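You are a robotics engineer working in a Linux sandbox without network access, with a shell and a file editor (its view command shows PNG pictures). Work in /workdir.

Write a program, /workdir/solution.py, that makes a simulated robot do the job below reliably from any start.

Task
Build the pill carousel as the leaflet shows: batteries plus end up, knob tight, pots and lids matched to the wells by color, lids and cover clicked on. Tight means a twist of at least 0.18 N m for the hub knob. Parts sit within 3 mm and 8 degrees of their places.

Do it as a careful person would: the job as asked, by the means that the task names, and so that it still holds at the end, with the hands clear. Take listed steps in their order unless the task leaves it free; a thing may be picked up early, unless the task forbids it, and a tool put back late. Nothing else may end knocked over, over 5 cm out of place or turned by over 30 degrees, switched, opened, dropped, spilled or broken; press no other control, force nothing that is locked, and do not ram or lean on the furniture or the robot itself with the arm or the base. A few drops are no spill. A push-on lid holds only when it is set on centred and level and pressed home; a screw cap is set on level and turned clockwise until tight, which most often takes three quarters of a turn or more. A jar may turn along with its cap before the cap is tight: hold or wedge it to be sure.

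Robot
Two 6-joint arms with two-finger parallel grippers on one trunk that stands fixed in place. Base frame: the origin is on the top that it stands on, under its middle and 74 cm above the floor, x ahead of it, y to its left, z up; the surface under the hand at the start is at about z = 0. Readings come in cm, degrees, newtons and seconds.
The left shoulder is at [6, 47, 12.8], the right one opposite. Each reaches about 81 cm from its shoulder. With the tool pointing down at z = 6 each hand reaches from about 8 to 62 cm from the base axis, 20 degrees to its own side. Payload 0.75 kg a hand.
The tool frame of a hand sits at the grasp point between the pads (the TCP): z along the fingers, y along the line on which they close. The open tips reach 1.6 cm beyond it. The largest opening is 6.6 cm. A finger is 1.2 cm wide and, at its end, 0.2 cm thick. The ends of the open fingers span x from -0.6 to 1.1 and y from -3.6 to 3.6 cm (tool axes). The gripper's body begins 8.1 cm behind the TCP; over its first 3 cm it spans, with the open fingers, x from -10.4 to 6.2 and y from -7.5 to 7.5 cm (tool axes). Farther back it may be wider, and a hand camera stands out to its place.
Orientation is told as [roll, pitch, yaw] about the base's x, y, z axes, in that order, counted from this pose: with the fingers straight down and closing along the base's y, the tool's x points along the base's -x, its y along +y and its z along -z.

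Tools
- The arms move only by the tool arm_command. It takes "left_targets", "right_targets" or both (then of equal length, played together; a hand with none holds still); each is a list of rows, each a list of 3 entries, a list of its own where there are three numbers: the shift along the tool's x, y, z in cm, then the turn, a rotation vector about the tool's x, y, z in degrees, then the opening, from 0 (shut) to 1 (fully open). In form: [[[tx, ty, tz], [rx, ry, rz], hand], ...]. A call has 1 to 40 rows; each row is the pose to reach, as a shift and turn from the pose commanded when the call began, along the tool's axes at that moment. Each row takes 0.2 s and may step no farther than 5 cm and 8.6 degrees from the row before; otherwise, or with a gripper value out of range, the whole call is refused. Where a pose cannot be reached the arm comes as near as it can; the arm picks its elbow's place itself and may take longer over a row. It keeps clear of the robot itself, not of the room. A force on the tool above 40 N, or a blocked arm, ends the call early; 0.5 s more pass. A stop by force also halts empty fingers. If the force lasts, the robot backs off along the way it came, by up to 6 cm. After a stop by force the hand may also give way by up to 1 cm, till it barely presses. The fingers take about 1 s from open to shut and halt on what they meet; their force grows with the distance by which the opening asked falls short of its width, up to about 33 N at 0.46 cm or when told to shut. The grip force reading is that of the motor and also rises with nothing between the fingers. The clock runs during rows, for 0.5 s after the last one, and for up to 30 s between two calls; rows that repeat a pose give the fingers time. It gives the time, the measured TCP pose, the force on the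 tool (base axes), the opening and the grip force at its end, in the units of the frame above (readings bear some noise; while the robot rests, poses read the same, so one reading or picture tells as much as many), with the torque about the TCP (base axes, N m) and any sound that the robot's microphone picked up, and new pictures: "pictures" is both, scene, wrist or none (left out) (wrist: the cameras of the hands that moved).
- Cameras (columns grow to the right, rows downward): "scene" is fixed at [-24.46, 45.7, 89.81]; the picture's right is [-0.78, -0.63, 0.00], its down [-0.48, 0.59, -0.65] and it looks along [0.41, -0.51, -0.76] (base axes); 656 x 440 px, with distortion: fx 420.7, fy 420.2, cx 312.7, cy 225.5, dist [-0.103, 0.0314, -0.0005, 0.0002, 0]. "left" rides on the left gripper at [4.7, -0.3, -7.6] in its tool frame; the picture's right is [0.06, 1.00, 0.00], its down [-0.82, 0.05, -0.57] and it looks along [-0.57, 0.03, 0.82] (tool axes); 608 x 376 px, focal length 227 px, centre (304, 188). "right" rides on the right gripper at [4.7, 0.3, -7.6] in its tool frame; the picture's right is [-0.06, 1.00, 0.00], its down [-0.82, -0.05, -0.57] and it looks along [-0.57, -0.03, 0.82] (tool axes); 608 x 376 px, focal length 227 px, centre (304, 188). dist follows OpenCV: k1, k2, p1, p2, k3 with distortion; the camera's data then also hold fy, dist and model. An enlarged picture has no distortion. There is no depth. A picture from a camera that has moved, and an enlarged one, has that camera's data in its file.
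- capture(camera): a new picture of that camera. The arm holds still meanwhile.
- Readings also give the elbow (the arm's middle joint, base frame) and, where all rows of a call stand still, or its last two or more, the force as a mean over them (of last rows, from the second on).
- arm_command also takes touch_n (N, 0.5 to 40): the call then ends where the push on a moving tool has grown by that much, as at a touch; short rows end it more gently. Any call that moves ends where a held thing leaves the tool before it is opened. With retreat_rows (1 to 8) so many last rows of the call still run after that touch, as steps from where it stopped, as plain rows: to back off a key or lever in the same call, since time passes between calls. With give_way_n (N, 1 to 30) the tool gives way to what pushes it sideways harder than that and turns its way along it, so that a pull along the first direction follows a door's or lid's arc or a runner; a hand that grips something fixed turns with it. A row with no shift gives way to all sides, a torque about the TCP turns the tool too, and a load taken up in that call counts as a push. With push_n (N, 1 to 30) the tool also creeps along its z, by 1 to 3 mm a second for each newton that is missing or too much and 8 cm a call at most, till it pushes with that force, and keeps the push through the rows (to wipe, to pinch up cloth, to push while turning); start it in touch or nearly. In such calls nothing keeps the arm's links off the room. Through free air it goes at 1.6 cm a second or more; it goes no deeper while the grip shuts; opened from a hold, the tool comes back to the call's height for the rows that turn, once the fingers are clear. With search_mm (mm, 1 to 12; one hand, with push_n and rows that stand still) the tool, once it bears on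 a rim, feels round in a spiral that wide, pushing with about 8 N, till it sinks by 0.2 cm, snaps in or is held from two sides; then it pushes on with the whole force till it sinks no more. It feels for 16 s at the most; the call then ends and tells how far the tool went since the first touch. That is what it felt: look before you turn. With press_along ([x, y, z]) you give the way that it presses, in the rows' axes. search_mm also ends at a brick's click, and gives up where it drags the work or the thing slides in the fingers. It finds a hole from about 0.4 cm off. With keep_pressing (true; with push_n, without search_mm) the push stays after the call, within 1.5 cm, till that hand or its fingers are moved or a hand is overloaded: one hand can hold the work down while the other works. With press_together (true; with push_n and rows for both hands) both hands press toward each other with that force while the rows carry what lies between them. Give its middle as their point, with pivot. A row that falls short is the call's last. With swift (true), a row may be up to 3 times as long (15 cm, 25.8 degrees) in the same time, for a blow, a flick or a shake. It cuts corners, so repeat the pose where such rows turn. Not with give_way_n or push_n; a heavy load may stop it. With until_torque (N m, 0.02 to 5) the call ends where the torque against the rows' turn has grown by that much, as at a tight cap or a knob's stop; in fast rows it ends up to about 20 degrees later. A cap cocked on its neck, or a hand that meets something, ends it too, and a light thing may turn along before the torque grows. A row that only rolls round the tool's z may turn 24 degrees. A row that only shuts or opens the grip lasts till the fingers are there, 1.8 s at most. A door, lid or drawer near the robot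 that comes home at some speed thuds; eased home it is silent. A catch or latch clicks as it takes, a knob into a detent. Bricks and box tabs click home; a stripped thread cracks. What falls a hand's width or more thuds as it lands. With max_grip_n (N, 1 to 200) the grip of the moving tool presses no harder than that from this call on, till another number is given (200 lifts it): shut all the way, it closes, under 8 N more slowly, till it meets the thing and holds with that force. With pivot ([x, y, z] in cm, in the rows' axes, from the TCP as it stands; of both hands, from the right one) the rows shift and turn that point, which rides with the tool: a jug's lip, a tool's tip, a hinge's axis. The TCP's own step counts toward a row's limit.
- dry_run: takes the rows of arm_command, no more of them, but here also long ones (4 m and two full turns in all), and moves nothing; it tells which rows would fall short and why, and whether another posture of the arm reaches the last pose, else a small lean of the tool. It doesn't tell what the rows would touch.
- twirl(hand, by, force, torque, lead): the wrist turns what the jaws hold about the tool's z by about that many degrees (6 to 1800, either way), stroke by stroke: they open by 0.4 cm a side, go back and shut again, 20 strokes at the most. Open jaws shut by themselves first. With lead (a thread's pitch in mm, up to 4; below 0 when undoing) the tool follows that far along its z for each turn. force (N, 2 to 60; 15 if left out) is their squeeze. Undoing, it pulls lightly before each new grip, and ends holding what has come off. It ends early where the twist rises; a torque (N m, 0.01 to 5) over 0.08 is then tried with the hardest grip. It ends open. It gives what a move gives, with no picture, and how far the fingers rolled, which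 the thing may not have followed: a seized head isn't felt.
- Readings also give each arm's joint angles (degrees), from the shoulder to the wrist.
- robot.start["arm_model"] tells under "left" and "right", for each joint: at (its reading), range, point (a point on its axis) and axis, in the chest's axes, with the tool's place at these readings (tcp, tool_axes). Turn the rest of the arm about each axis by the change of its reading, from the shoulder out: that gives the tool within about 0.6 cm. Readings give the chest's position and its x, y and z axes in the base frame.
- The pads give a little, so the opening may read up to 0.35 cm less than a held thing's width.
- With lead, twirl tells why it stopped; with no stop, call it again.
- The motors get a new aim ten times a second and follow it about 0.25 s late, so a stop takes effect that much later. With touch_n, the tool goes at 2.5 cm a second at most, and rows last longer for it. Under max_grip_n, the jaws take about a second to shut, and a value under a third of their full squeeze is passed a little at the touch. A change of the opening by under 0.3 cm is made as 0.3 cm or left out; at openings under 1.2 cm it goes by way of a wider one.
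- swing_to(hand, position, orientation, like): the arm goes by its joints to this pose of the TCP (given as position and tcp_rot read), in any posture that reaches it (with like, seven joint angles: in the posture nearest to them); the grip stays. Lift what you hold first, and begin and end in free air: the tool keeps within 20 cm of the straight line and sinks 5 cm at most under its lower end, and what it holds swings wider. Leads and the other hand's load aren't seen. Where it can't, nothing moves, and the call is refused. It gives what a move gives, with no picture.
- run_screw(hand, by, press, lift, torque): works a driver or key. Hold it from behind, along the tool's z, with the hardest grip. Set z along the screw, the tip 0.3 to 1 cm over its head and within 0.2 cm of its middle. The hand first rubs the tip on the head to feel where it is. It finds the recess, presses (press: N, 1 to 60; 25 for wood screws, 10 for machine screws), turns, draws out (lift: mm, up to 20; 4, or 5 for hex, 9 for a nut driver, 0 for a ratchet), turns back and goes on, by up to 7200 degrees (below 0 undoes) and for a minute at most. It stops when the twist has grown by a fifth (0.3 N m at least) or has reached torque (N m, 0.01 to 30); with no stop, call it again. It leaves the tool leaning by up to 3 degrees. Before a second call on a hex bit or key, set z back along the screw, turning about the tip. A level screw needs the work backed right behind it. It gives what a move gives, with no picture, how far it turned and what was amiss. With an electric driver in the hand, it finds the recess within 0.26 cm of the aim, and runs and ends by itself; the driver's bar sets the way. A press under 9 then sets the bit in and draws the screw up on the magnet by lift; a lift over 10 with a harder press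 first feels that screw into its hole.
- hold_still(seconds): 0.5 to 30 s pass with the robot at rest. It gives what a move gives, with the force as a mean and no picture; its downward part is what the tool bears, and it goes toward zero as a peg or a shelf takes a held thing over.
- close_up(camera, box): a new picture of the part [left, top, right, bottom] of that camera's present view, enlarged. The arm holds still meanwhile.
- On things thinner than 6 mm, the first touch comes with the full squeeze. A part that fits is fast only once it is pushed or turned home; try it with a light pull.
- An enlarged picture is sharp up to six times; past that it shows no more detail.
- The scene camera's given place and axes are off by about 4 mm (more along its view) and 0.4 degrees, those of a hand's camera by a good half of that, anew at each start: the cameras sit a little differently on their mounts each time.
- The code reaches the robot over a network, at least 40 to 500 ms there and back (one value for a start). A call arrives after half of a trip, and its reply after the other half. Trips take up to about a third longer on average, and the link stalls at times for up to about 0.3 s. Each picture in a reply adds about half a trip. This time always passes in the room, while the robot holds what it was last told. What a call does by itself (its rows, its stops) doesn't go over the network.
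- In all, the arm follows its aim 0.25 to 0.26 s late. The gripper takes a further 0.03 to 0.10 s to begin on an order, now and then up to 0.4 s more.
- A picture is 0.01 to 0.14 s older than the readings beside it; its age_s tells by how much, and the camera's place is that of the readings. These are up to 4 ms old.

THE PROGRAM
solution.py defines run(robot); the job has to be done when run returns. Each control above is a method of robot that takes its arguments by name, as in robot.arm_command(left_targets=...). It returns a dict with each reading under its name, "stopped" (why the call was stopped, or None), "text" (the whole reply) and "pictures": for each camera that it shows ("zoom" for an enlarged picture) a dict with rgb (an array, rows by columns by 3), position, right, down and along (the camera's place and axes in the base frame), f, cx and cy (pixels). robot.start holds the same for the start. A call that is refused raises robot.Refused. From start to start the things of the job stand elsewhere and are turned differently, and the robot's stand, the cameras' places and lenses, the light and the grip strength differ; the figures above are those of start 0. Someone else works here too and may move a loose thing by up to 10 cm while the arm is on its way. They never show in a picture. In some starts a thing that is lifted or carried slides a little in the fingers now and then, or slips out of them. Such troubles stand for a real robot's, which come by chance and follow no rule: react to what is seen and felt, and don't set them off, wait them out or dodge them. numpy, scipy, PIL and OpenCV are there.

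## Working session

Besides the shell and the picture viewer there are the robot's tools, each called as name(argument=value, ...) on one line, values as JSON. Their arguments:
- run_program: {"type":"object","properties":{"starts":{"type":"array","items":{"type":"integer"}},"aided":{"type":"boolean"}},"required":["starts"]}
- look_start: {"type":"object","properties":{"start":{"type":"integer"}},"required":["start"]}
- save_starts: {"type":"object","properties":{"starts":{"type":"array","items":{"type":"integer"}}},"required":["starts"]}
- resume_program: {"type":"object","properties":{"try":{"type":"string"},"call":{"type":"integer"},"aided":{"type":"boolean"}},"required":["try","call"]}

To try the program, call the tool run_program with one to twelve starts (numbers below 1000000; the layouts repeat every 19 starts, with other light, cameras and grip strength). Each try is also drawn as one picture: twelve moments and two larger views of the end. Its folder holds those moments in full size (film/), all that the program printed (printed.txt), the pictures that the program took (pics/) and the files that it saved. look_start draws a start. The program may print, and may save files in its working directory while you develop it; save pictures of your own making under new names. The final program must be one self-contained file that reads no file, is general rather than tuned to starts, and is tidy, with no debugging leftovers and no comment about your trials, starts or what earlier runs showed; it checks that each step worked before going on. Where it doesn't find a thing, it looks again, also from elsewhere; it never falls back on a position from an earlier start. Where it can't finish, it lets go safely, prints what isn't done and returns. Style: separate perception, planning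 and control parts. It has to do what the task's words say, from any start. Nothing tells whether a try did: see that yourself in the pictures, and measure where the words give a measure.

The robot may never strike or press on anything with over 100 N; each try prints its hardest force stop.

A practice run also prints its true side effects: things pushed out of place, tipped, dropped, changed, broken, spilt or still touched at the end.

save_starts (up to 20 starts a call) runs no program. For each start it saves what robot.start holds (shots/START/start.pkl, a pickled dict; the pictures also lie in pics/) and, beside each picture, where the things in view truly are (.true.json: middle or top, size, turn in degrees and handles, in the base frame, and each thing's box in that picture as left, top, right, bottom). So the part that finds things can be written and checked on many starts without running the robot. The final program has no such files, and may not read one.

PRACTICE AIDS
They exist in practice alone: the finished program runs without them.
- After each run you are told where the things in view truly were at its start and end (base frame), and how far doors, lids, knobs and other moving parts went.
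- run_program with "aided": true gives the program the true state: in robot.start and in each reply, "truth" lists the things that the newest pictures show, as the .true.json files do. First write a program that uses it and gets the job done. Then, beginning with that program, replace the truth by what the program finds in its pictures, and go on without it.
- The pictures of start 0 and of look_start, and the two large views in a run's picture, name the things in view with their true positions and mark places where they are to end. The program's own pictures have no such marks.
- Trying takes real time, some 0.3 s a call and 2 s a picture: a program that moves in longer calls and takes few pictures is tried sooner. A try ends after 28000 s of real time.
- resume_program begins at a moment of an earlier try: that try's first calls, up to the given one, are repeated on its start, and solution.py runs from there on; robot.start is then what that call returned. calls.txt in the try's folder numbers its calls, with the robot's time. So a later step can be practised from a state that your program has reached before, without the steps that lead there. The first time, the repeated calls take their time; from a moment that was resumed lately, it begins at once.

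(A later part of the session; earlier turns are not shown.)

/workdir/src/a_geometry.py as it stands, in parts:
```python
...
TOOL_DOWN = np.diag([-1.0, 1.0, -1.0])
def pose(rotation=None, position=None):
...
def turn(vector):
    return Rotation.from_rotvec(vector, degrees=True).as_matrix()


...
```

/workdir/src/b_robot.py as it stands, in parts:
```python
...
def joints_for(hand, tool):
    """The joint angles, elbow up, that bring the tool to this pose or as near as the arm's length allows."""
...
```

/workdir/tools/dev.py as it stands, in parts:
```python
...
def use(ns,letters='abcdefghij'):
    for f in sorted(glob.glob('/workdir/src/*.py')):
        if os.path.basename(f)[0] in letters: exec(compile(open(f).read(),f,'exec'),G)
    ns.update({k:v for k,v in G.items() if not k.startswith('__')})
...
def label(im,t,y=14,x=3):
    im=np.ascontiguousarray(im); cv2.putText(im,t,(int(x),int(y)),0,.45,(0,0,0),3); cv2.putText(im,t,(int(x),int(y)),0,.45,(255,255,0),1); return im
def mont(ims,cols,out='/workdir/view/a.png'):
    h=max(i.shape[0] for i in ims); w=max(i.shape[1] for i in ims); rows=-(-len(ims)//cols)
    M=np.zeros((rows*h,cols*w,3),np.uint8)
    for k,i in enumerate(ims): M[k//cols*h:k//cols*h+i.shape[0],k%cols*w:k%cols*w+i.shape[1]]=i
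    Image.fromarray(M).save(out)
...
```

```bash
cd /workdir && mkdir -p bak && cp -r src bak/src_01; grep -vE "cand|found|^ +\[|observe (base|wheel) .*" runs/008_start14/notes.txt | cut -c1-175 | sed -e 's/  */ /g' | head -52; grep -E "FITTED|twirl|LOST|MOVE" runs/008_start14/notes.txt | cut -c1-600
```

```text
[38 p18 112s] LOST ['green pot']
[38 p18 112s] CHECKPOINT 38 battery
[38 p18 112s] MOVE battery left cost 1.24 lean 10.00 twist -1.72 5.76 play 0.90 0.90 stop None
[41 p19 128s] observe battery left sup 0.64 330 miss [ 0.07 -0.02 0.12] [ 0.24 -0.53 -0.09] sur 1.05 now [44.85 58.61 -0.08] tint [300. 0. 1.]
[42 p19 129s] slide off [0.52 0.09 0.54] F [1.3, -0.1, 3.3] gap 4.40 
[43 p19 130s] settle 0 [0.51 0.4 0.44] stretch 39.65
[44 p19 131s] settle 1 [0.01 0.03 0.11] stretch 39.65
[45 p19 132s] slide off [ 0.15 -0.04 0.04] F [2.8, 1.2, 3.7] gap 4.40 
[46 p19 133s] gripped battery gap 2.46 31.70 off [ 0.07 -0.06 -0.01]
[47 p20 135s] in hand battery sup 0.61 279 pos [ 0.8 -0.01 4.5 ] moved [ 0.01 -0.02 -0.05] [-0.02 -0.7 0.03] tint [330. 0.07 0.42]
[48 p20 136s] slide off [-0.6 -0.23 -1.32] F [-0.6, -0.7, -6.9] gap 2.46 
[50 p20 144s] settle 0 [ 0.17 0.14 -0.57] stretch 56.49
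[51 p21 145s] in hand battery sup 0.66 212 pos [ 0.81 -0.01 4.49] moved [ 0.02 -0.02 -0.06] [ 0.04 -0.62 0.02] tint [246.67 0.1 0.35]
[52 p21 148s] settle 0 [-0.05 -0.19 0.66] stretch 56.10
[53 p21 150s] settle 1 [0.02 0.08 0.05] stretch 56.10
[54 p22 151s] in hand battery sup 0.62 234 pos [ 0.82 -0.06 4.66] moved [ 0.01 -0.05 0.17] [0.13 0.12 0.1 ] tint [242.86 0.11 0.39]
[55 p22 153s] slide off [ 0.02 0.02 -0.18] F [0.9, -1.2, 1.9] gap 2.46 
[56 p22 155s] settle 0 [ 0.22 0.04 -0.21] stretch 56.01
[57 p22 156s] settle 1 [-0.14 0.03 -0.26] stretch 56.01
[58 p22 158s] settle 2 [-0.03 0.01 -0.28] stretch 56.01
[59 p22 159s] settle 3 [-0.04 0.16 -0.17] stretch 56.01
[60 p22 161s] settle 4 [-0.1 0.04 -0.09] stretch 56.01
[61 p22 162s] settle 5 [-0. -0.09 -0.17] stretch 56.01
[62 p22 164s] slide off [-0.21 -0.2 0.62] F [5.0, -10.7, 8.2] gap 2.46 
[63 p23 167s] in hand battery sup 0.60 226 pos [ 0.83 -0.03 4.68] moved [0.02 0.03 0.02] [-0.44 0.07 -0.13] tint [237.39 0.12 0.37]
[64 p23 169s] slide off [ 0.19 -0.24 1.59] F [3.1, -5.0, 2.3] gap 2.46 
[65 p23 171s] slide off [ 0.21 -0.27 1.1 ] F [2.4, -3.4, 4.4] gap 2.46 
[66 p24 174s] in hand battery sup 0.53 127 pos [ 0.73 -0.05 3.59] moved [-0.08 0.01 -1.07] [ 0.38 12.13 -0.75] tint None
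[67 p24 176s] slide off [ 0.17 -0.22 0.72] F [-1.2, 3.5, -0.5] gap 2.46 
[69 p24 178s] slide off [-0.32 0.28 -0.97] F [-1.9, 2.7, -4.5] gap 3.78 
[71 p25 180s] observe battery left sup 0.71 166 miss [-0.23 0.34 0.15] [-0.23 -0.32 -0.05] sur 2.02 now [ 29.43 -4.76 -74.66] tint [286.15 0.06 0.4 ]
[71 p25 180s] FITTED battery [0.06 0. 0. ] 15.25
[71 p25 180s] CHECKPOINT 71 battery
[71 p25 181s] MOVE battery left cost 2.88 lean 10.00 twist 81.68 47.36 play 0.90 0.90 stop None
[73 p26 185s] observe battery left sup 0.70 313 miss [-0.04 0.19 0.08] [ 0.43 -0.1 -0.01] sur 0.78 now [22.14 50.61 3.77] tint [263.33 0.11 0.32]
[74 p26 186s] slide off [ 0.19 -0.03 0.13] F [1.2, -1.2, 4.2] gap 4.37 
[75 p26 187s] settle 0 [0.18 0.1 0.04] stretch 21.65
[76 p26 188s] settle 1 [-0.05 -0.1 0.06] stretch 21.65
[77 p26 189s] settle 2 [-0.12 0.03 -0.15] stretch 21.65
[78 p26 190s] settle 3 [ 0.1 0.01 -0.01] stretch 21.65
[79 p26 191s] settle 4 [-0.01 -0.12 -0.06] stretch 21.65
[80 p26 192s] slide off [ 0.05 -0.18 -0.02] F [-0.5, -1.1, 2.4] gap 4.37 
[81 p26 193s] gripped battery gap 2.46 31.40 off [-0. -0.17 -0.04]
[82 p27 194s] in hand battery sup 0.62 281 pos [ 0.52 -0.06 4.64] moved [-0.05 -0.06 0.09] [ 0.02 -0.6 0.16] tint [234.29 0.23 0.36]
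[83 p27 195s] slide off [-0.45 -0.1 -0.49] F [-1.3, -2.9, -7.9] gap 2.46 
[83 p27 197s] tight route -0.34
[85 p27 204s] settle 0 [ 0.17 0.19 -1. ] stretch 58.80
[86 p27 206s] settle 1 [ 0. 0.03 -0.11] stretch 58.80
[87 p28 207s] in hand battery sup 0.73 198 pos [ 0.55 -0.08 4.6 ] moved [-0.03 -0.07 0.05] [ 0.26 -0.74 0.1 ] tint [346.67 0.04 0.82]
[88 p28 209s] settle 0 [-0.01 -0.15 1.16] stretch 58.54
[89 p28 210s] settle 1 [ 0.06 -0.09 0.54] stretch 58.54
[90 p28 212s] settle 2 [ 0.04 -0.08 0.28] stretch 58.54
[38 p18 112s] LOST ['green pot']
[38 p18 112s] MOVE battery left cost 1.24 lean 10.00 twist -1.72 5.76 play 0.90 0.90 stop None
[71 p25 180s]    FITTED battery [0.06 0.   0.  ] 15.25
[71 p25 181s] MOVE battery left cost 2.88 lean 10.00 twist 81.68 47.36 play 0.90 0.90 stop None
[110 p32 240s]    FITTED battery [ 0.1  -0.03 -0.  ] -14.44
[110 p32 240s] MOVE cover left cost 2.97 lean 10.00 twist 30.72 -115.53 play 0.90 0.90 stop None
[149 p39 306s]    FITTED cover [-0.13  0.   -0.  ] 0.04
[149 p39 307s] MOVE bushing left cost 0.03 lean 0.00 twist 1.56 -3.47 play 0.90 0.90 stop None
[184 p46 373s]    FITTED bushing [ 0.07 -0.02  0.  ] 89.92
[184 p46 373s] MOVE wheel left cost 0.16 lean 0.00 twist -11.92 11.59 play 0.90 0.90 stop None
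[216 p53 433s]    FITTED wheel [ 0.12 -0.02  0.  ] 0.06
[216 p53 433s] MOVE knob left cost 0.03 lean 0.00 twist 1.46 -3.36 play 0.90 0.90 stop None
[243 p58 512s]    twirl fingers rolled: 175.0 strokes: 5 stopped: the arm has no room for the strokes [ 0.09 -0.1   0.69]
[248 p59 521s]    FITTED knob [0.1  0.11 0.  ] -111.12
```

```bash
cd /workdir/tools && cat > lags.py <<'EOF'
from dev import *
use(globals(),'abcde')
L=pickle.load(open(f'/workdir/runs/{sys.argv[1]}/log.pkl','rb')); h=sys.argv[2]; a,b=map(int,sys.argv[3:5])
def rd(r): return pose(Rotation.from_euler('xyz',r[h+'_tcp_rot'],degrees=True).as_matrix()@TOOL_DOWN,r[h+'_position'])
aim=rd(L[0][2]); pq=joints_for(h,aim); pa=pq
for n,(name,k,r) in enumerate(L):
    if h+'_targets' in k:
        row=k[h+'_targets'][-1]; aim=aim@pose(turn(row[1]),row[0]); q=joints_for(h,rd(r)); qa=joints_for(h,aim)
        if a<=n<=b: print(n,len(k[h+'_targets']),'daim',qa-pa,'lag',q-qa,'F',r[h+'_contact_force'],'z',r[h+'_position'][2])
        pq,pa=q,qa
EOF
python lags.py 008_start14 left 40 69 | sed -e 's/  */ /g'
```

```text
40 13 daim [-42.85 22.13 -0.91 2.14 -30.88 -6.35] lag [-0.18 0. 1.21 1.71 -0. -1.13] F [-8.8, -2.8, -1.7] z 9.89
42 3 daim [-0.79 0.86 2.24 -0.98 -4.53 0.43] lag [-0.21 -0.22 0.54 2.02 -0.35 -1.51] F [1.3, -0.1, 3.3] z 8.89
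43 5 daim [ 0. 0.89 0.92 0.01 -1.81 -0.02] lag [-0.45 -0.04 0.49 1.6 -0.42 -1.02] F [1.7, 1.4, 3.9] z 7.78
44 5 daim [ 0.27 0.04 0.71 0.12 0.42 -0.12] lag [-0.61 -0.06 0.28 1.88 -0.13 -1.24] F [0.6, 1.3, 3.9] z 7.46
45 6 daim [ 0.1 2.68 2.32 -0.14 -5.03 0.09] lag [-0.56 0.14 -0.02 2.12 0.01 -1.38] F [2.8, 1.2, 3.7] z 4.69
46 1 daim [-0. -0. 0. -0. -0. -0.] lag [-0.52 0.11 0.13 1.99 -0.01 -1.34] F [-0.4, 0.4, 3.9] z 4.64
48 4 daim [ 0. -1.53 -1.16 -0.02 2.69 0.03] lag [-0.57 1.39 0.97 2. -0.03 -1.39] F [-0.6, -0.7, -6.9] z 4.82
49 32 daim [ 82.74 28.72 -56.85 -1.32 28.38 8.28] lag [-0.09 -0.1 -0.78 -0.13 0.65 0.09] F [0.3, -0.6, 3.7] z 11.81
50 5 daim [-0.46 0.05 1.14 1.89 -0.9 -1.24] lag [-0.1 -0.15 0.4 -0.68 -0.46 0.01] F [3.6, -8.2, 2.1] z 10.57
52 5 daim [ 0.02 0.7 1.01 0.63 -1.2 0.12] lag [-0.03 -0.52 -0.13 -0.54 -0.11 -0.02] F [0.7, -1.8, 3.4] z 10.01
53 5 daim [-0.07 0.37 0.53 -0.14 -0.35 0.03] lag [-0.08 -0.53 -0.22 -0.55 0.14 -0.11] F [0.8, 0.8, 2.8] z 9.4
55 2 daim [ 0.05 -0.32 0.32 -0.12 -0.19 0.09] lag [-0.13 -0.2 -0.46 -0.42 0.34 -0.2 ] F [0.9, -1.2, 1.9] z 9.34
56 5 daim [ 0. 0.04 0.22 -0. -0.26 0. ] lag [-0.24 -0.14 -0.49 -0.64 0.12 -0.16] F [-0.6, 4.1, 0.6] z 9.16
57 5 daim [ 0.18 -0.39 0.31 0.09 -0.08 0.08] lag [-0.24 0.19 -0.62 -0.34 0.36 -0.08] F [4.7, -7.6, 3.1] z 9.11
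58 5 daim [ 0.01 -0.19 0.07 -0.18 -0.14 -0.05] lag [-0.31 0.35 -0.57 -0.24 0.23 -0.28] F [4.2, -6.3, 2.7] z 9.09
59 5 daim [ 0.04 -0.18 0. -0.14 0.02 0.1 ] lag [-0.31 0.26 -0.32 -0.35 0.33 -0.07] F [0.4, 0.9, 0.6] z 9.2
60 5 daim [ 0.02 -0.02 -0.15 0.01 -0.05 -0.09] lag [-0.24 0.35 -0.45 -0.29 0.49 -0.41] F [-2.3, 6.0, -1.9] z 9.28
61 5 daim [-0.04 -0.06 0.02 -0.03 -0.11 0.17] lag [-0.07 0.42 -0.3 -0.67 0.03 -0.05] F [4.9, -10.1, 1.3] z 9.2
62 5 daim [-0.11 0.18 1.1 0.21 -1.21 -0.12] lag [ 0.02 -0.05 -0.72 -0.21 0.41 0.05] F [5.0, -10.7, 8.2] z 9.15
64 6 daim [ 0. 0.64 2.11 -0.02 -2.75 0.05] lag [-0.27 -1.05 -0.63 -0.38 0.03 0.03] F [3.1, -5.0, 2.3] z 8.43
65 3 daim [ 0. 0.13 0.34 -0. -0.47 0.01] lag [-0.25 -0.46 -0.8 -0.46 0.01 0.08] F [2.4, -3.4, 4.4] z 7.64
67 2 daim [ 0. -0.13 -0.34 0. 0.47 -0.01] lag [-0.24 -0.36 -0.25 -0.46 -0.53 0.1 ] F [-1.2, 3.5, -0.5] z 7.56
68 1 daim [ 0. 0. 0. -0. 0. 0.] lag [-0.03 -0.31 -0.26 -0.47 -0.18 0.31] F [2.0, -3.6, 2.7] z 7.49
69 6 daim [ 0. -1. -3.98 0.03 4.98 -0.09] lag [ 0. 0.64 0.93 -0.45 -0.21 0.27] F [-1.9, 2.7, -4.5] z 8.86
```

```bash
cd /workdir/tools && cat > pics.py <<'EOF'
from dev import *
# pics.py run cols scale p1 p2 ... (picture counters as in notes)
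run=sys.argv[1]; fs=sorted(f for f in glob.glob(f'/workdir/runs/{run}/pics/*.png') if not os.path.basename(f).startswith('000')); sc=float(sys.argv[3]); ps=[]
for a in sys.argv[4:]: ps+=list(range(int(a.split('-')[0]),int(a.split('-')[-1])+1))
mont([label(cv2.resize(np.array(Image.open(fs[p-1]).convert('RGB')),None,fx=sc,fy=sc,interpolation=cv2.INTER_AREA),f'p{p}') for p in ps],int(sys.argv[2]))
EOF
python pics.py 008_start14 5 0.6 20 22 23 24 25 35 37 38 39 42 44 45 49 50 52 53 56 57 58 59
```

```text
(no output)
```

View /workdir/view/a.png

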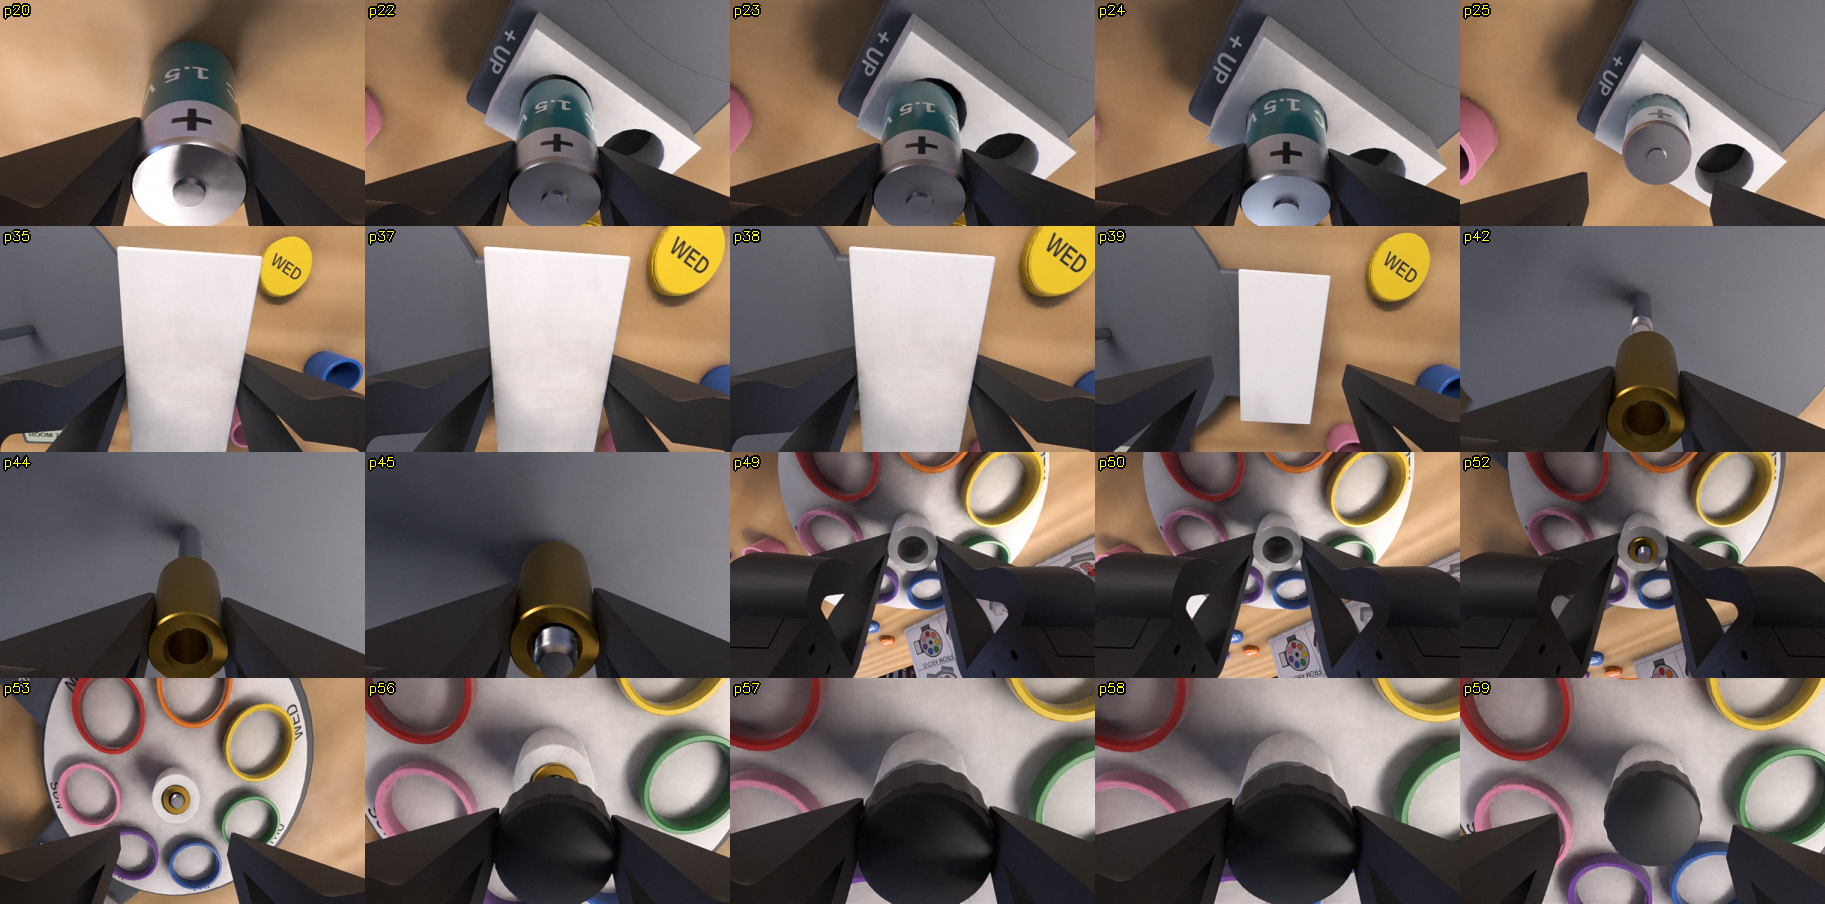

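```bash
cd /workdir && wc -l src/*.py tools/*.py && ls runs exp bak
```

```text
  192 src/a_geometry.py
  110 src/b_robot.py
  105 src/c_parts.py
  262 src/d_fit.py
   95 src/e_belief.py
  180 src/f_sight.py
  194 src/g_plan.py
  115 src/h_control.py
  227 src/i_job.py
   11 tools/build.py
   21 tools/d1.py
   22 tools/d2.py
   23 tools/d3.py
   40 tools/dev.py
   84 tools/harness.py
   10 tools/lags.py
   14 tools/mont.py
    5 tools/pics.py
    8 tools/px.py
 1718 total
bak:
src_01

exp:
e1.py

runs:
002_start0
003_start13
004_start14
005_start14
006_start0
006_start1
006_start2
006_start3
006_start4
006_start5
006_start6
006_start7
006_start8
006_start9
007_start13
007_start14
007_start16
007_start17
008_start14
```

```bash
cd /workdir && cat src/a_geometry.py src/b_robot.py src/c_parts.py
```

```text
import itertools
import math
import re
from dataclasses import dataclass

import cv2
import numpy as np
from scipy.optimize import linear_sum_assignment
from scipy.spatial import ConvexHull
from scipy.spatial.transform import Rotation

# ======================================================================================
# Geometry. Lengths are in cm, angles in degrees, poses are 4 x 4 matrices.
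# ======================================================================================

UP = np.array([0.0, 0.0, 1.0])
TOOL_DOWN = np.diag([-1.0, 1.0, -1.0])


def pose(rotation=None, position=None):
    matrix = np.eye(4)
    if rotation is not None:
        matrix[:3, :3] = rotation
    if position is not None:
        matrix[:3, 3] = position
    return matrix


def inverse(frame):
    return pose(frame[:3, :3].T, -frame[:3, :3].T @ frame[:3, 3])


def carry(frame, points):
    return np.asarray(points, float) @ frame[:3, :3].T + frame[:3, 3]


def turn(vector):
    return Rotation.from_rotvec(vector, degrees=True).as_matrix()


def turn_vector(rotation):
    return Rotation.from_matrix(rotation).as_rotvec(degrees=True)


def turn_between(a, b):
    """The smallest rotation that takes direction a to direction b."""
    axis = np.cross(a, b)
    size = np.linalg.norm(axis)
    if size < 1e-9:
        return np.eye(3) if a @ b > 0 else turn([180, 0, 0])
    return turn(axis / size * math.degrees(math.atan2(size, a @ b)))


def standing(x, y, z=0.0, yaw=0.0):
    return pose(turn([0, 0, yaw]), [x, y, z])


def shifted(frame, shift):
    return pose(frame[:3, :3], frame[:3, 3] + shift)


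def heading(vector):
    return math.degrees(math.atan2(vector[1], vector[0]))


def yaw_of(frame):
    return heading(frame[:3, 0])


def tilt_of(frame):
    return angle_between(frame[:3, 2], UP)


def angle_between(a, b):
    return math.degrees(math.atan2(np.linalg.norm(np.cross(a, b)), np.dot(a, b)))


def wrap(angle, period=360.0):
    return (angle + period / 2) % period - period / 2


def unit(vector):
    return vector / np.linalg.norm(vector, axis=-1, keepdims=True)


def distance(a, b):
    """How far apart two poses are, seen from above."""
    return float(np.linalg.norm(a[:2, 3] - b[:2, 3]))


def between(a, b, share):
    return pose(turn(share * turn_vector(b[:3, :3] @ a[:3, :3].T)) @ a[:3, :3], a[:3, 3] + share * (b[:3, 3] - a[:3, 3]))


def steps_between(a, b, stride, swing=8.0):
    """Poses in a straight line after a, up to and with b, no more than `stride` cm and `swing` degrees apart."""
    shift, angle = np.linalg.norm(b[:3, 3] - a[:3, 3]), np.linalg.norm(turn_vector(b[:3, :3] @ a[:3, :3].T))
    count = max(1, math.ceil(max(shift / stride, angle / swing)))
    return [between(a, b, k / count) for k in range(1, count + 1)]


class Shape:
    """A part as upright tubes and convex blocks, with the edges that show in a picture."""

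    def __init__(self):
        self.rings, self.walls, self.lines, self.tubes, self.hulls = [], [], [], [], []

    def ring(self, radius, z, at=(0, 0)):
        self.rings.append((*at, radius, z))
        return self

    def wall(self, radius, low, high, at=(0, 0)):
        self.walls.append((*at, radius, low, high))
        return self

    def line(self, a, b):
        self.lines.append((np.array(a, float), np.array(b, float)))
        return self

    def solid_tube(self, inner, outer, low, high, at=(0, 0)):
        self.tubes.append((*at, inner, outer, low, high))
        return self

    def solid_hull(self, corners):
        self.hulls.append(np.unique(ConvexHull(corners).equations.round(6), axis=0))
        return self

    def solid_box(self, low, high):
        return self.solid_hull(list(itertools.product(*zip(low, high))))

    def tube(self, inner, outer, low, high, at=(0, 0)):
        self.solid_tube(inner, outer, low, high, at).wall(outer, low, high, at)
        self.ring(outer, low, at).ring(outer, high, at)
        return self.ring(inner, high, at) if inner else self

    def box(self, low, high):
        corners = list(itertools.product(*zip(low, high)))
        for a, b in itertools.combinations(corners, 2):
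            if sum(i != j for i, j in zip(a, b)) == 1:
                self.line(a, b)
        return self.solid_box(low, high)

    def edges(self, eye, step):
        """Points along the edges, about a step apart, and the edges' directions there."""
        points, directions = [], []
        for x, y, radius, z in self.rings:
            a = np.linspace(0, 2 * np.pi, max(12, int(2 * np.pi * radius / step)), endpoint=False)
            points.append(np.c_[x + radius * np.cos(a), y + radius * np.sin(a), np.full(len(a), z)])
            directions.append(np.c_[-np.sin(a), np.cos(a), np.zeros(len(a))])
        lines = list(self.lines)
        for x, y, radius, low, high in self.walls:
            away = math.hypot(eye[0] - x, eye[1] - y)
            for side in (-1, 1) if away > 1.3 * radius else ():
                a = math.atan2(eye[1] - y, eye[0] - x) + side * math.acos(radius / away)
                foot = np.array([x + radius * math.cos(a), y + radius * math.sin(a), 0])
                lines.append((foot + low * UP, foot + high * UP))
        for a, b in lines:
            count = max(1, int(np.linalg.norm(b - a) / step))
            points.append(a + np.outer((np.arange(count) + 0.5) / count, b - a))
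            directions.append(np.tile(unit(b - a), (count, 1)))
        return np.vstack(points), np.vstack(directions)

    def hides(self, points, eye, margin=-0.02):
        """Which points the solids, grown by the margin, hide from the eye."""
        rays = eye - points
        rays[np.abs(rays) < 1e-9] = 1e-9
        hidden = np.zeros(len(points), bool)
        for x, y, inner, outer, low, high in self.tubes:
            ends = (np.array([[low - margin], [high + margin]]) - points[:, 2]) / rays[:, 2]
            first, last = np.clip(ends.min(0), 0, 1), np.clip(ends.max(0), 0, 1)
            start, way = points[:, :2] - (x, y), rays[:, :2]
            nearest = np.clip(-(start * way).sum(1) / (way * way).sum(1), first, last)
            away = [np.linalg.norm(start + way * t[:, None], axis=1) for t in (nearest, first, last)]
            hidden |= (last > first) & (away[0] < outer + margin) & (np.maximum(away[1], away[2]) > inner - margin)
        for planes in self.hulls:
            slope = rays @ planes[:, :3].T + 1e-12
            crossing = (margin - points @ planes[:, :3].T - planes[:, 3]) / slope
            hidden |= np.where(slope > 0, crossing, 1).min(1, initial=1) > np.where(slope < 0, crossing, 0).max(1, initial=0)
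        return hidden

    def distances(self, points):
        """How far the points are from the solids; below zero inside them."""
        nearest = np.full(len(points), np.inf)
        for x, y, inner, outer, low, high in self.tubes:
            away = np.hypot(points[:, 0] - x, points[:, 1] - y)
            across = np.maximum(away - outer, inner - away) if inner else away - outer
            along = np.maximum(points[:, 2] - high, low - points[:, 2])
            outside = np.hypot(np.maximum(across, 0), np.maximum(along, 0))
            nearest = np.minimum(nearest, outside + np.minimum(np.maximum(across, along), 0))
        for planes in self.hulls:
            nearest = np.minimum(nearest, (points @ planes[:, :3].T + planes[:, 3]).max(1))
        return nearest


# ======================================================================================
# The robot's build.
# ======================================================================================

SIDES = {'left': 1, 'right': -1}
UPPER_ARM, FOREARM, HAND = np.array([6.0, 0.0, 30.0]), 30.0, 19.97
JOINT_RANGE = np.array([[-175, 175], [-104, 70], [2, 178], [-175, 175], [-105, 126], [-175, 175]], float)
WIDEST, TIP = 6.6, 1.7
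MOUNTS = {'left': pose(turn([-28.07, -26.45, 83.65]), [4.70, -0.28, -7.555]),
          'right': pose(turn([-26.88, -28.53, 90.22]), [4.70, 0.28, -7.555])}


def shoulder(hand):
    return np.array([6.0, 47.0 * SIDES[hand], 12.8])


def spin(axis, angle):
    c, s = math.cos(math.radians(angle)), math.sin(math.radians(angle))
    i, j = (axis + 1) % 3, (axis + 2) % 3
    matrix = np.eye(3)
    matrix[i, i], matrix[i, j], matrix[j, i], matrix[j, j] = c, -s, s, c
    return matrix


def arm_links(hand, joints):
    """The elbow, the wrist and the tool's pose at these six joint angles."""
    side = SIDES[hand]
    axes = spin(2, -side * joints[0]) @ spin(1, joints[1])
    elbow = shoulder(hand) + axes @ UPPER_ARM
    axes = axes @ spin(1, joints[2] - 90)
    wrist = elbow + FOREARM * axes[:, 0]
    axes = axes @ spin(0, -side * joints[3]) @ spin(1, joints[4]) @ spin(0, -side * joints[5])
    return elbow, wrist, pose(axes @ spin(1, 90), wrist + HAND * axes[:, 0])


def tool_at(hand, joints):
    return arm_links(hand, joints)[2]


def stretch(hand, tool):
    """How far the wrist is from the shoulder."""
    return float(np.linalg.norm(tool[:3, 3] - HAND * tool[:3, 2] - shoulder(hand)))


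def joints_for(hand, tool):
    """The joint angles, elbow up, that bring the tool to this pose or as near as the arm's length allows."""
    side, upper = SIDES[hand], np.linalg.norm(UPPER_ARM)
    wrist = tool[:3, 3] - HAND * tool[:3, 2] - shoulder(hand)
    out, span = math.hypot(wrist[0], wrist[1]), np.linalg.norm(wrist)
    rise = math.atan2(out, wrist[2]) - math.acos(np.clip((upper ** 2 + span ** 2 - FOREARM ** 2) / (2 * upper * span), -1, 1))
    drop = math.degrees(math.atan2(upper * math.cos(rise) - wrist[2], out - upper * math.sin(rise)))
    lift = math.degrees(rise - math.atan2(UPPER_ARM[0], UPPER_ARM[2]))
    m = (spin(2, heading(wrist)) @ spin(1, drop)).T @ tool[:3, :3] @ spin(1, -90)
    roll, pitch, twist = np.degrees([math.atan2(m[1, 0], -m[2, 0]), math.acos(np.clip(m[0, 0], -1, 1)),
                                     math.atan2(m[0, 1], m[0, 2])])
    return np.array([-side * heading(wrist), lift, drop + 90 - lift, -side * roll, pitch, -side * twist])


def gravity_load(hand, joints):
    """Roughly, the share of the arm's weight that twists each joint."""
    elbow, wrist, tool = arm_links(hand, joints)
    out = np.array([math.cos(math.radians(joints[0])), -SIDES[hand] * math.sin(math.radians(joints[0])), 0])
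    upper, fore, grip = (elbow - shoulder(hand)) @ out, (wrist - elbow) @ out, (tool[:3, 3] - wrist) @ out
    return np.array([0, 2.1 * upper + 1.2 * fore + 0.4 * grip, 1.2 * fore + 0.4 * grip, 0, 0.4 * grip, 0]) / 30


def pointing(yaw, lean=0.0):
    """The tool's axes with the fingers leaning away from the camera's side."""
    return spin(2, yaw) @ spin(1, -lean) @ TOOL_DOWN


def fingers_shape(gap):
    """The two fingers and their slides, a little generous, in the tool's axes."""
    wedge = np.array([[0.9, 0, 1.95], [-0.2, 0, 1.95], [0.9, 0.3, 1.95], [-0.2, 0.3, 1.95], [1.9, 0.3, -3], [1.9, 2.6, -3],
                      [-3.7, 0.7, -5.1], [-3.7, 2.6, -5.1], [0, 0.7, -6], [1.9, 2.6, -6]])
    slide = np.array([[x, y, z] for x, z in [(1.8, -2.9), (2.9, -3.6), (3.4, -5), (3, -6.2), (-3.7, -6.2), (-3.7, -5.1)]
                      for y in (0.7, 4.4)])
    shape = Shape()
    for side, corners in itertools.product((-1, 1), (wedge, slide)):
        shape.solid_hull((corners + [0, gap / 2, 0]) * [1, side, 1])
    return shape


def hand_points(gap):
    """Points on the hand's surface in the tool's axes, and how much room each one needs."""
    points = []
    for back in (0, 0.4, 0.8, 1.3, 1.9, 2.6, 3.4, 4.4):
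        for x in np.linspace(-0.4 - 0.5 * back, 0.9 + 0.2 * back, 5):
            points += [(x, gap / 2 + y, TIP - back) for y in (0, 0.22 + 0.45 * back)]
    points += [(x, gap / 2 + y, z) for x, z in ((-3.7, -5.1), (-1, -3.6), (1.8, -2.9), (3.2, -4), (3.2, -7), (-3.7, -7))
               for y in (0.5, 1.8, 3.1, 4.4)]
    points += [(x, -y, z) for x, y, z in points]
    points += itertools.product(np.linspace(-10.4, 6.2, 9), np.linspace(-7.5, 7.5, 9), [-8.1])
    points += [(x, y, z) for x in (-10.4, -2, 7.5) for y in (-7.5, 0, 7.5) for z in (-11, -15, -20)]
    points += itertools.product((4, 6.5), (-2, 0, 2), [-7])
    points = np.array(points)
    return points, np.clip(0.1 + 0.07 * (TIP - points[:, 2]), 0.1, 0.9)


def fixtures_shape():
    """The robot's mast and the feet of its arms."""
    shape = Shape().solid_tube(0, 5.4, 0, 4.5).solid_tube(0, 3.8, 0, 11).solid_tube(0, 5.3, 0, 60, (-4, 0))
    for hand in SIDES:
        shape.solid_tube(0, 10.2, 0, 1.2, shoulder(hand)[:2]).solid_tube(0, 6.8, 0, 16, shoulder(hand)[:2])
    return shape


FIXTURES = fixtures_shape()


# ======================================================================================
# The parts. Each has its origin in the middle of its underside; the base has it under the pin.
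# ======================================================================================

COLOURS = ('red', 'orange', 'yellow', 'green', 'blue', 'purple', 'pink')
WELLS = {colour: 6.4 * spin(2, -90 - k * 360 / 7)[:2, 0] for k, colour in enumerate(COLOURS)}
CELL_HOLES = ((13.72, -1.9), (13.72, 1.9))
DECK, HOLDER_TOP, PIN_TOP, WELL_FLOOR, WELL_RIM = 2.2, 4.39, 7.0, 0.35, 1.6


def circle(radius, z, at=(0, 0), count=24):
    a = np.linspace(0, 2 * np.pi, count, endpoint=False)
    return np.c_[at[0] + radius * np.cos(a), at[1] + radius * np.sin(a), np.full(count, z)]


def base_shape():
    shape = Shape().solid_tube(0, 10.29, 0, DECK).ring(10.3, 1.79).ring(10.3, DECK).ring(10.3, 0)
    shape.solid_box([8, -5, 0], [16.7, 5, DECK]).solid_box([-4.4, -13.5, 0], [4.4, -8, DECK])
    shape.box([11.73, -4, DECK], [15.72, 4, HOLDER_TOP])
    shape.solid_tube(0, 0.39, DECK, PIN_TOP).wall(0.39, DECK, 6.0).ring(0.39, DECK)
    for hole in CELL_HOLES:
        shape.ring(1.367, HOLDER_TOP, hole)
    for y in (-12.9, -10.92):
        shape.line([-3.6, y, DECK], [0.2, y, DECK])
    for x in (-3.92, 0.5):
        shape.line([x, -12.6, DECK], [x, -11.2, DECK])
    return shape


def wheel_shape():
    shape = Shape().solid_tube(0.95, 9.8, 0, WELL_FLOOR).ring(9.8, WELL_FLOOR).tube(0.95, 1.58, WELL_FLOOR, 3.6)
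    for well in WELLS.values():
        shape.tube(2.03, 2.25, WELL_FLOOR, WELL_RIM, well).ring(2.03, WELL_FLOOR, well)
    return shape


def capped(radius, shoulder_z, top_radius, height):
    """A drum whose flat top is a little narrower than its wall."""
    shape = Shape().solid_tube(0, radius, 0, shoulder_z).solid_tube(0, top_radius, 0, height)
    return shape.wall(radius, 0, shoulder_z).ring(radius, 0).ring(top_radius, height)


def leaflet_shape():
    """The folded card, with the origin in the middle of its front foot and x pointing behind it."""
    face = [(0, -21, 0), (0, 21, 0), (15, 21, 26), (15, -21, 26)]
    shape = Shape().solid_hull(face + [(19, -21, 0), (19, 21, 0)])
    for a, b in zip(face, face[1:] + face[:1]):
        shape.line(a, b)
    return shape


@dataclass(eq=False)
class Kind:
    name: str
    shape: Shape
    radius: float
    height: float
    skin: np.ndarray
    period: float = 0.0
    width: float = 0.0
    bite: float = 0.0
    tilt_doubt: float = 0.8
    size_doubt: float = 0.008
    least_merit: float = 0.55


BASE = Kind('base', base_shape(), 10.3, PIN_TOP, circle(7, DECK), period=360, tilt_doubt=0.3, size_doubt=0.003,
            least_merit=0.5)
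WHEEL = Kind('wheel', wheel_shape(), 9.8, 3.6, circle(3.2, WELL_FLOOR), period=360 / 7, width=3.16, bite=1.8,
             tilt_doubt=0.3, size_doubt=0.002, least_merit=0.5)
COVER = Kind('cover', Shape().box([-2.355, -4.36, 0], [2.355, 4.36, 4.47]), 5.0, 4.47, circle(1.8, 4.47), period=180,
             width=4.71, bite=2.0)
BATTERY = Kind('battery', capped(1.3, 4.75, 1.21, 4.83).ring(1.3, 3.27).ring(0.37, 5.0), 1.3, 5.0, circle(0.8, 4.83),
               width=2.6, bite=2.0)
BUSHING = Kind('bushing', Shape().tube(0.54, 0.9, 0, 3.8), 0.9, 3.8, np.r_[circle(0.72, 3.8), circle(0.9, 2.5)],
               width=1.8, bite=1.8)
KNOB = Kind('knob', capped(1.71, 1.45, 1.61, 1.7), 1.72, 1.9, circle(1.2, 1.8), width=3.42, bite=1.5)
POT = Kind('pot', Shape().solid_tube(1.58, 1.87, 0, 3.38).solid_tube(0, 1.8, 0, 0.3).wall(1.87, 0.5, 3.38).ring(1.87, 3.38)
           .ring(1.58, 3.38).ring(1.82, 0), 1.9, 3.38, np.r_[circle(1.73, 3.38), circle(1.87, 2.5), circle(1.58, 2.7)],
           width=3.75, bite=1.6)
LID = Kind('lid', capped(2.21, 0.95, 2.08, 1.2), 2.25, 1.2, np.r_[circle(1.85, 1.2), circle(2.21, 0.5)], width=4.42, bite=0.95)
LEAFLET = Kind('leaflet', leaflet_shape(), 28.0, 26.0, np.array([[15 * s, y, 26 * s] for s in (0.2, 0.5, 0.8) for y in range(-18, 19, 4)]),
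               period=360, least_merit=0.4)


@dataclass(eq=False)
class Part:
    """`state` is one of lost, loose, held and fitted; `attitude` is the pose apart from x, y and yaw."""
    kind: Kind
    colour: str = ''
    state: str = 'lost'
    attitude: np.ndarray = None

    def __str__(self):
        return f'{self.colour} {self.kind.name}'.strip()


@dataclass
class Seat:
    """Where a part belongs on its carrier, and how far above that it first meets it."""
    carrier: Part
    offset: np.ndarray
    depth: float
```

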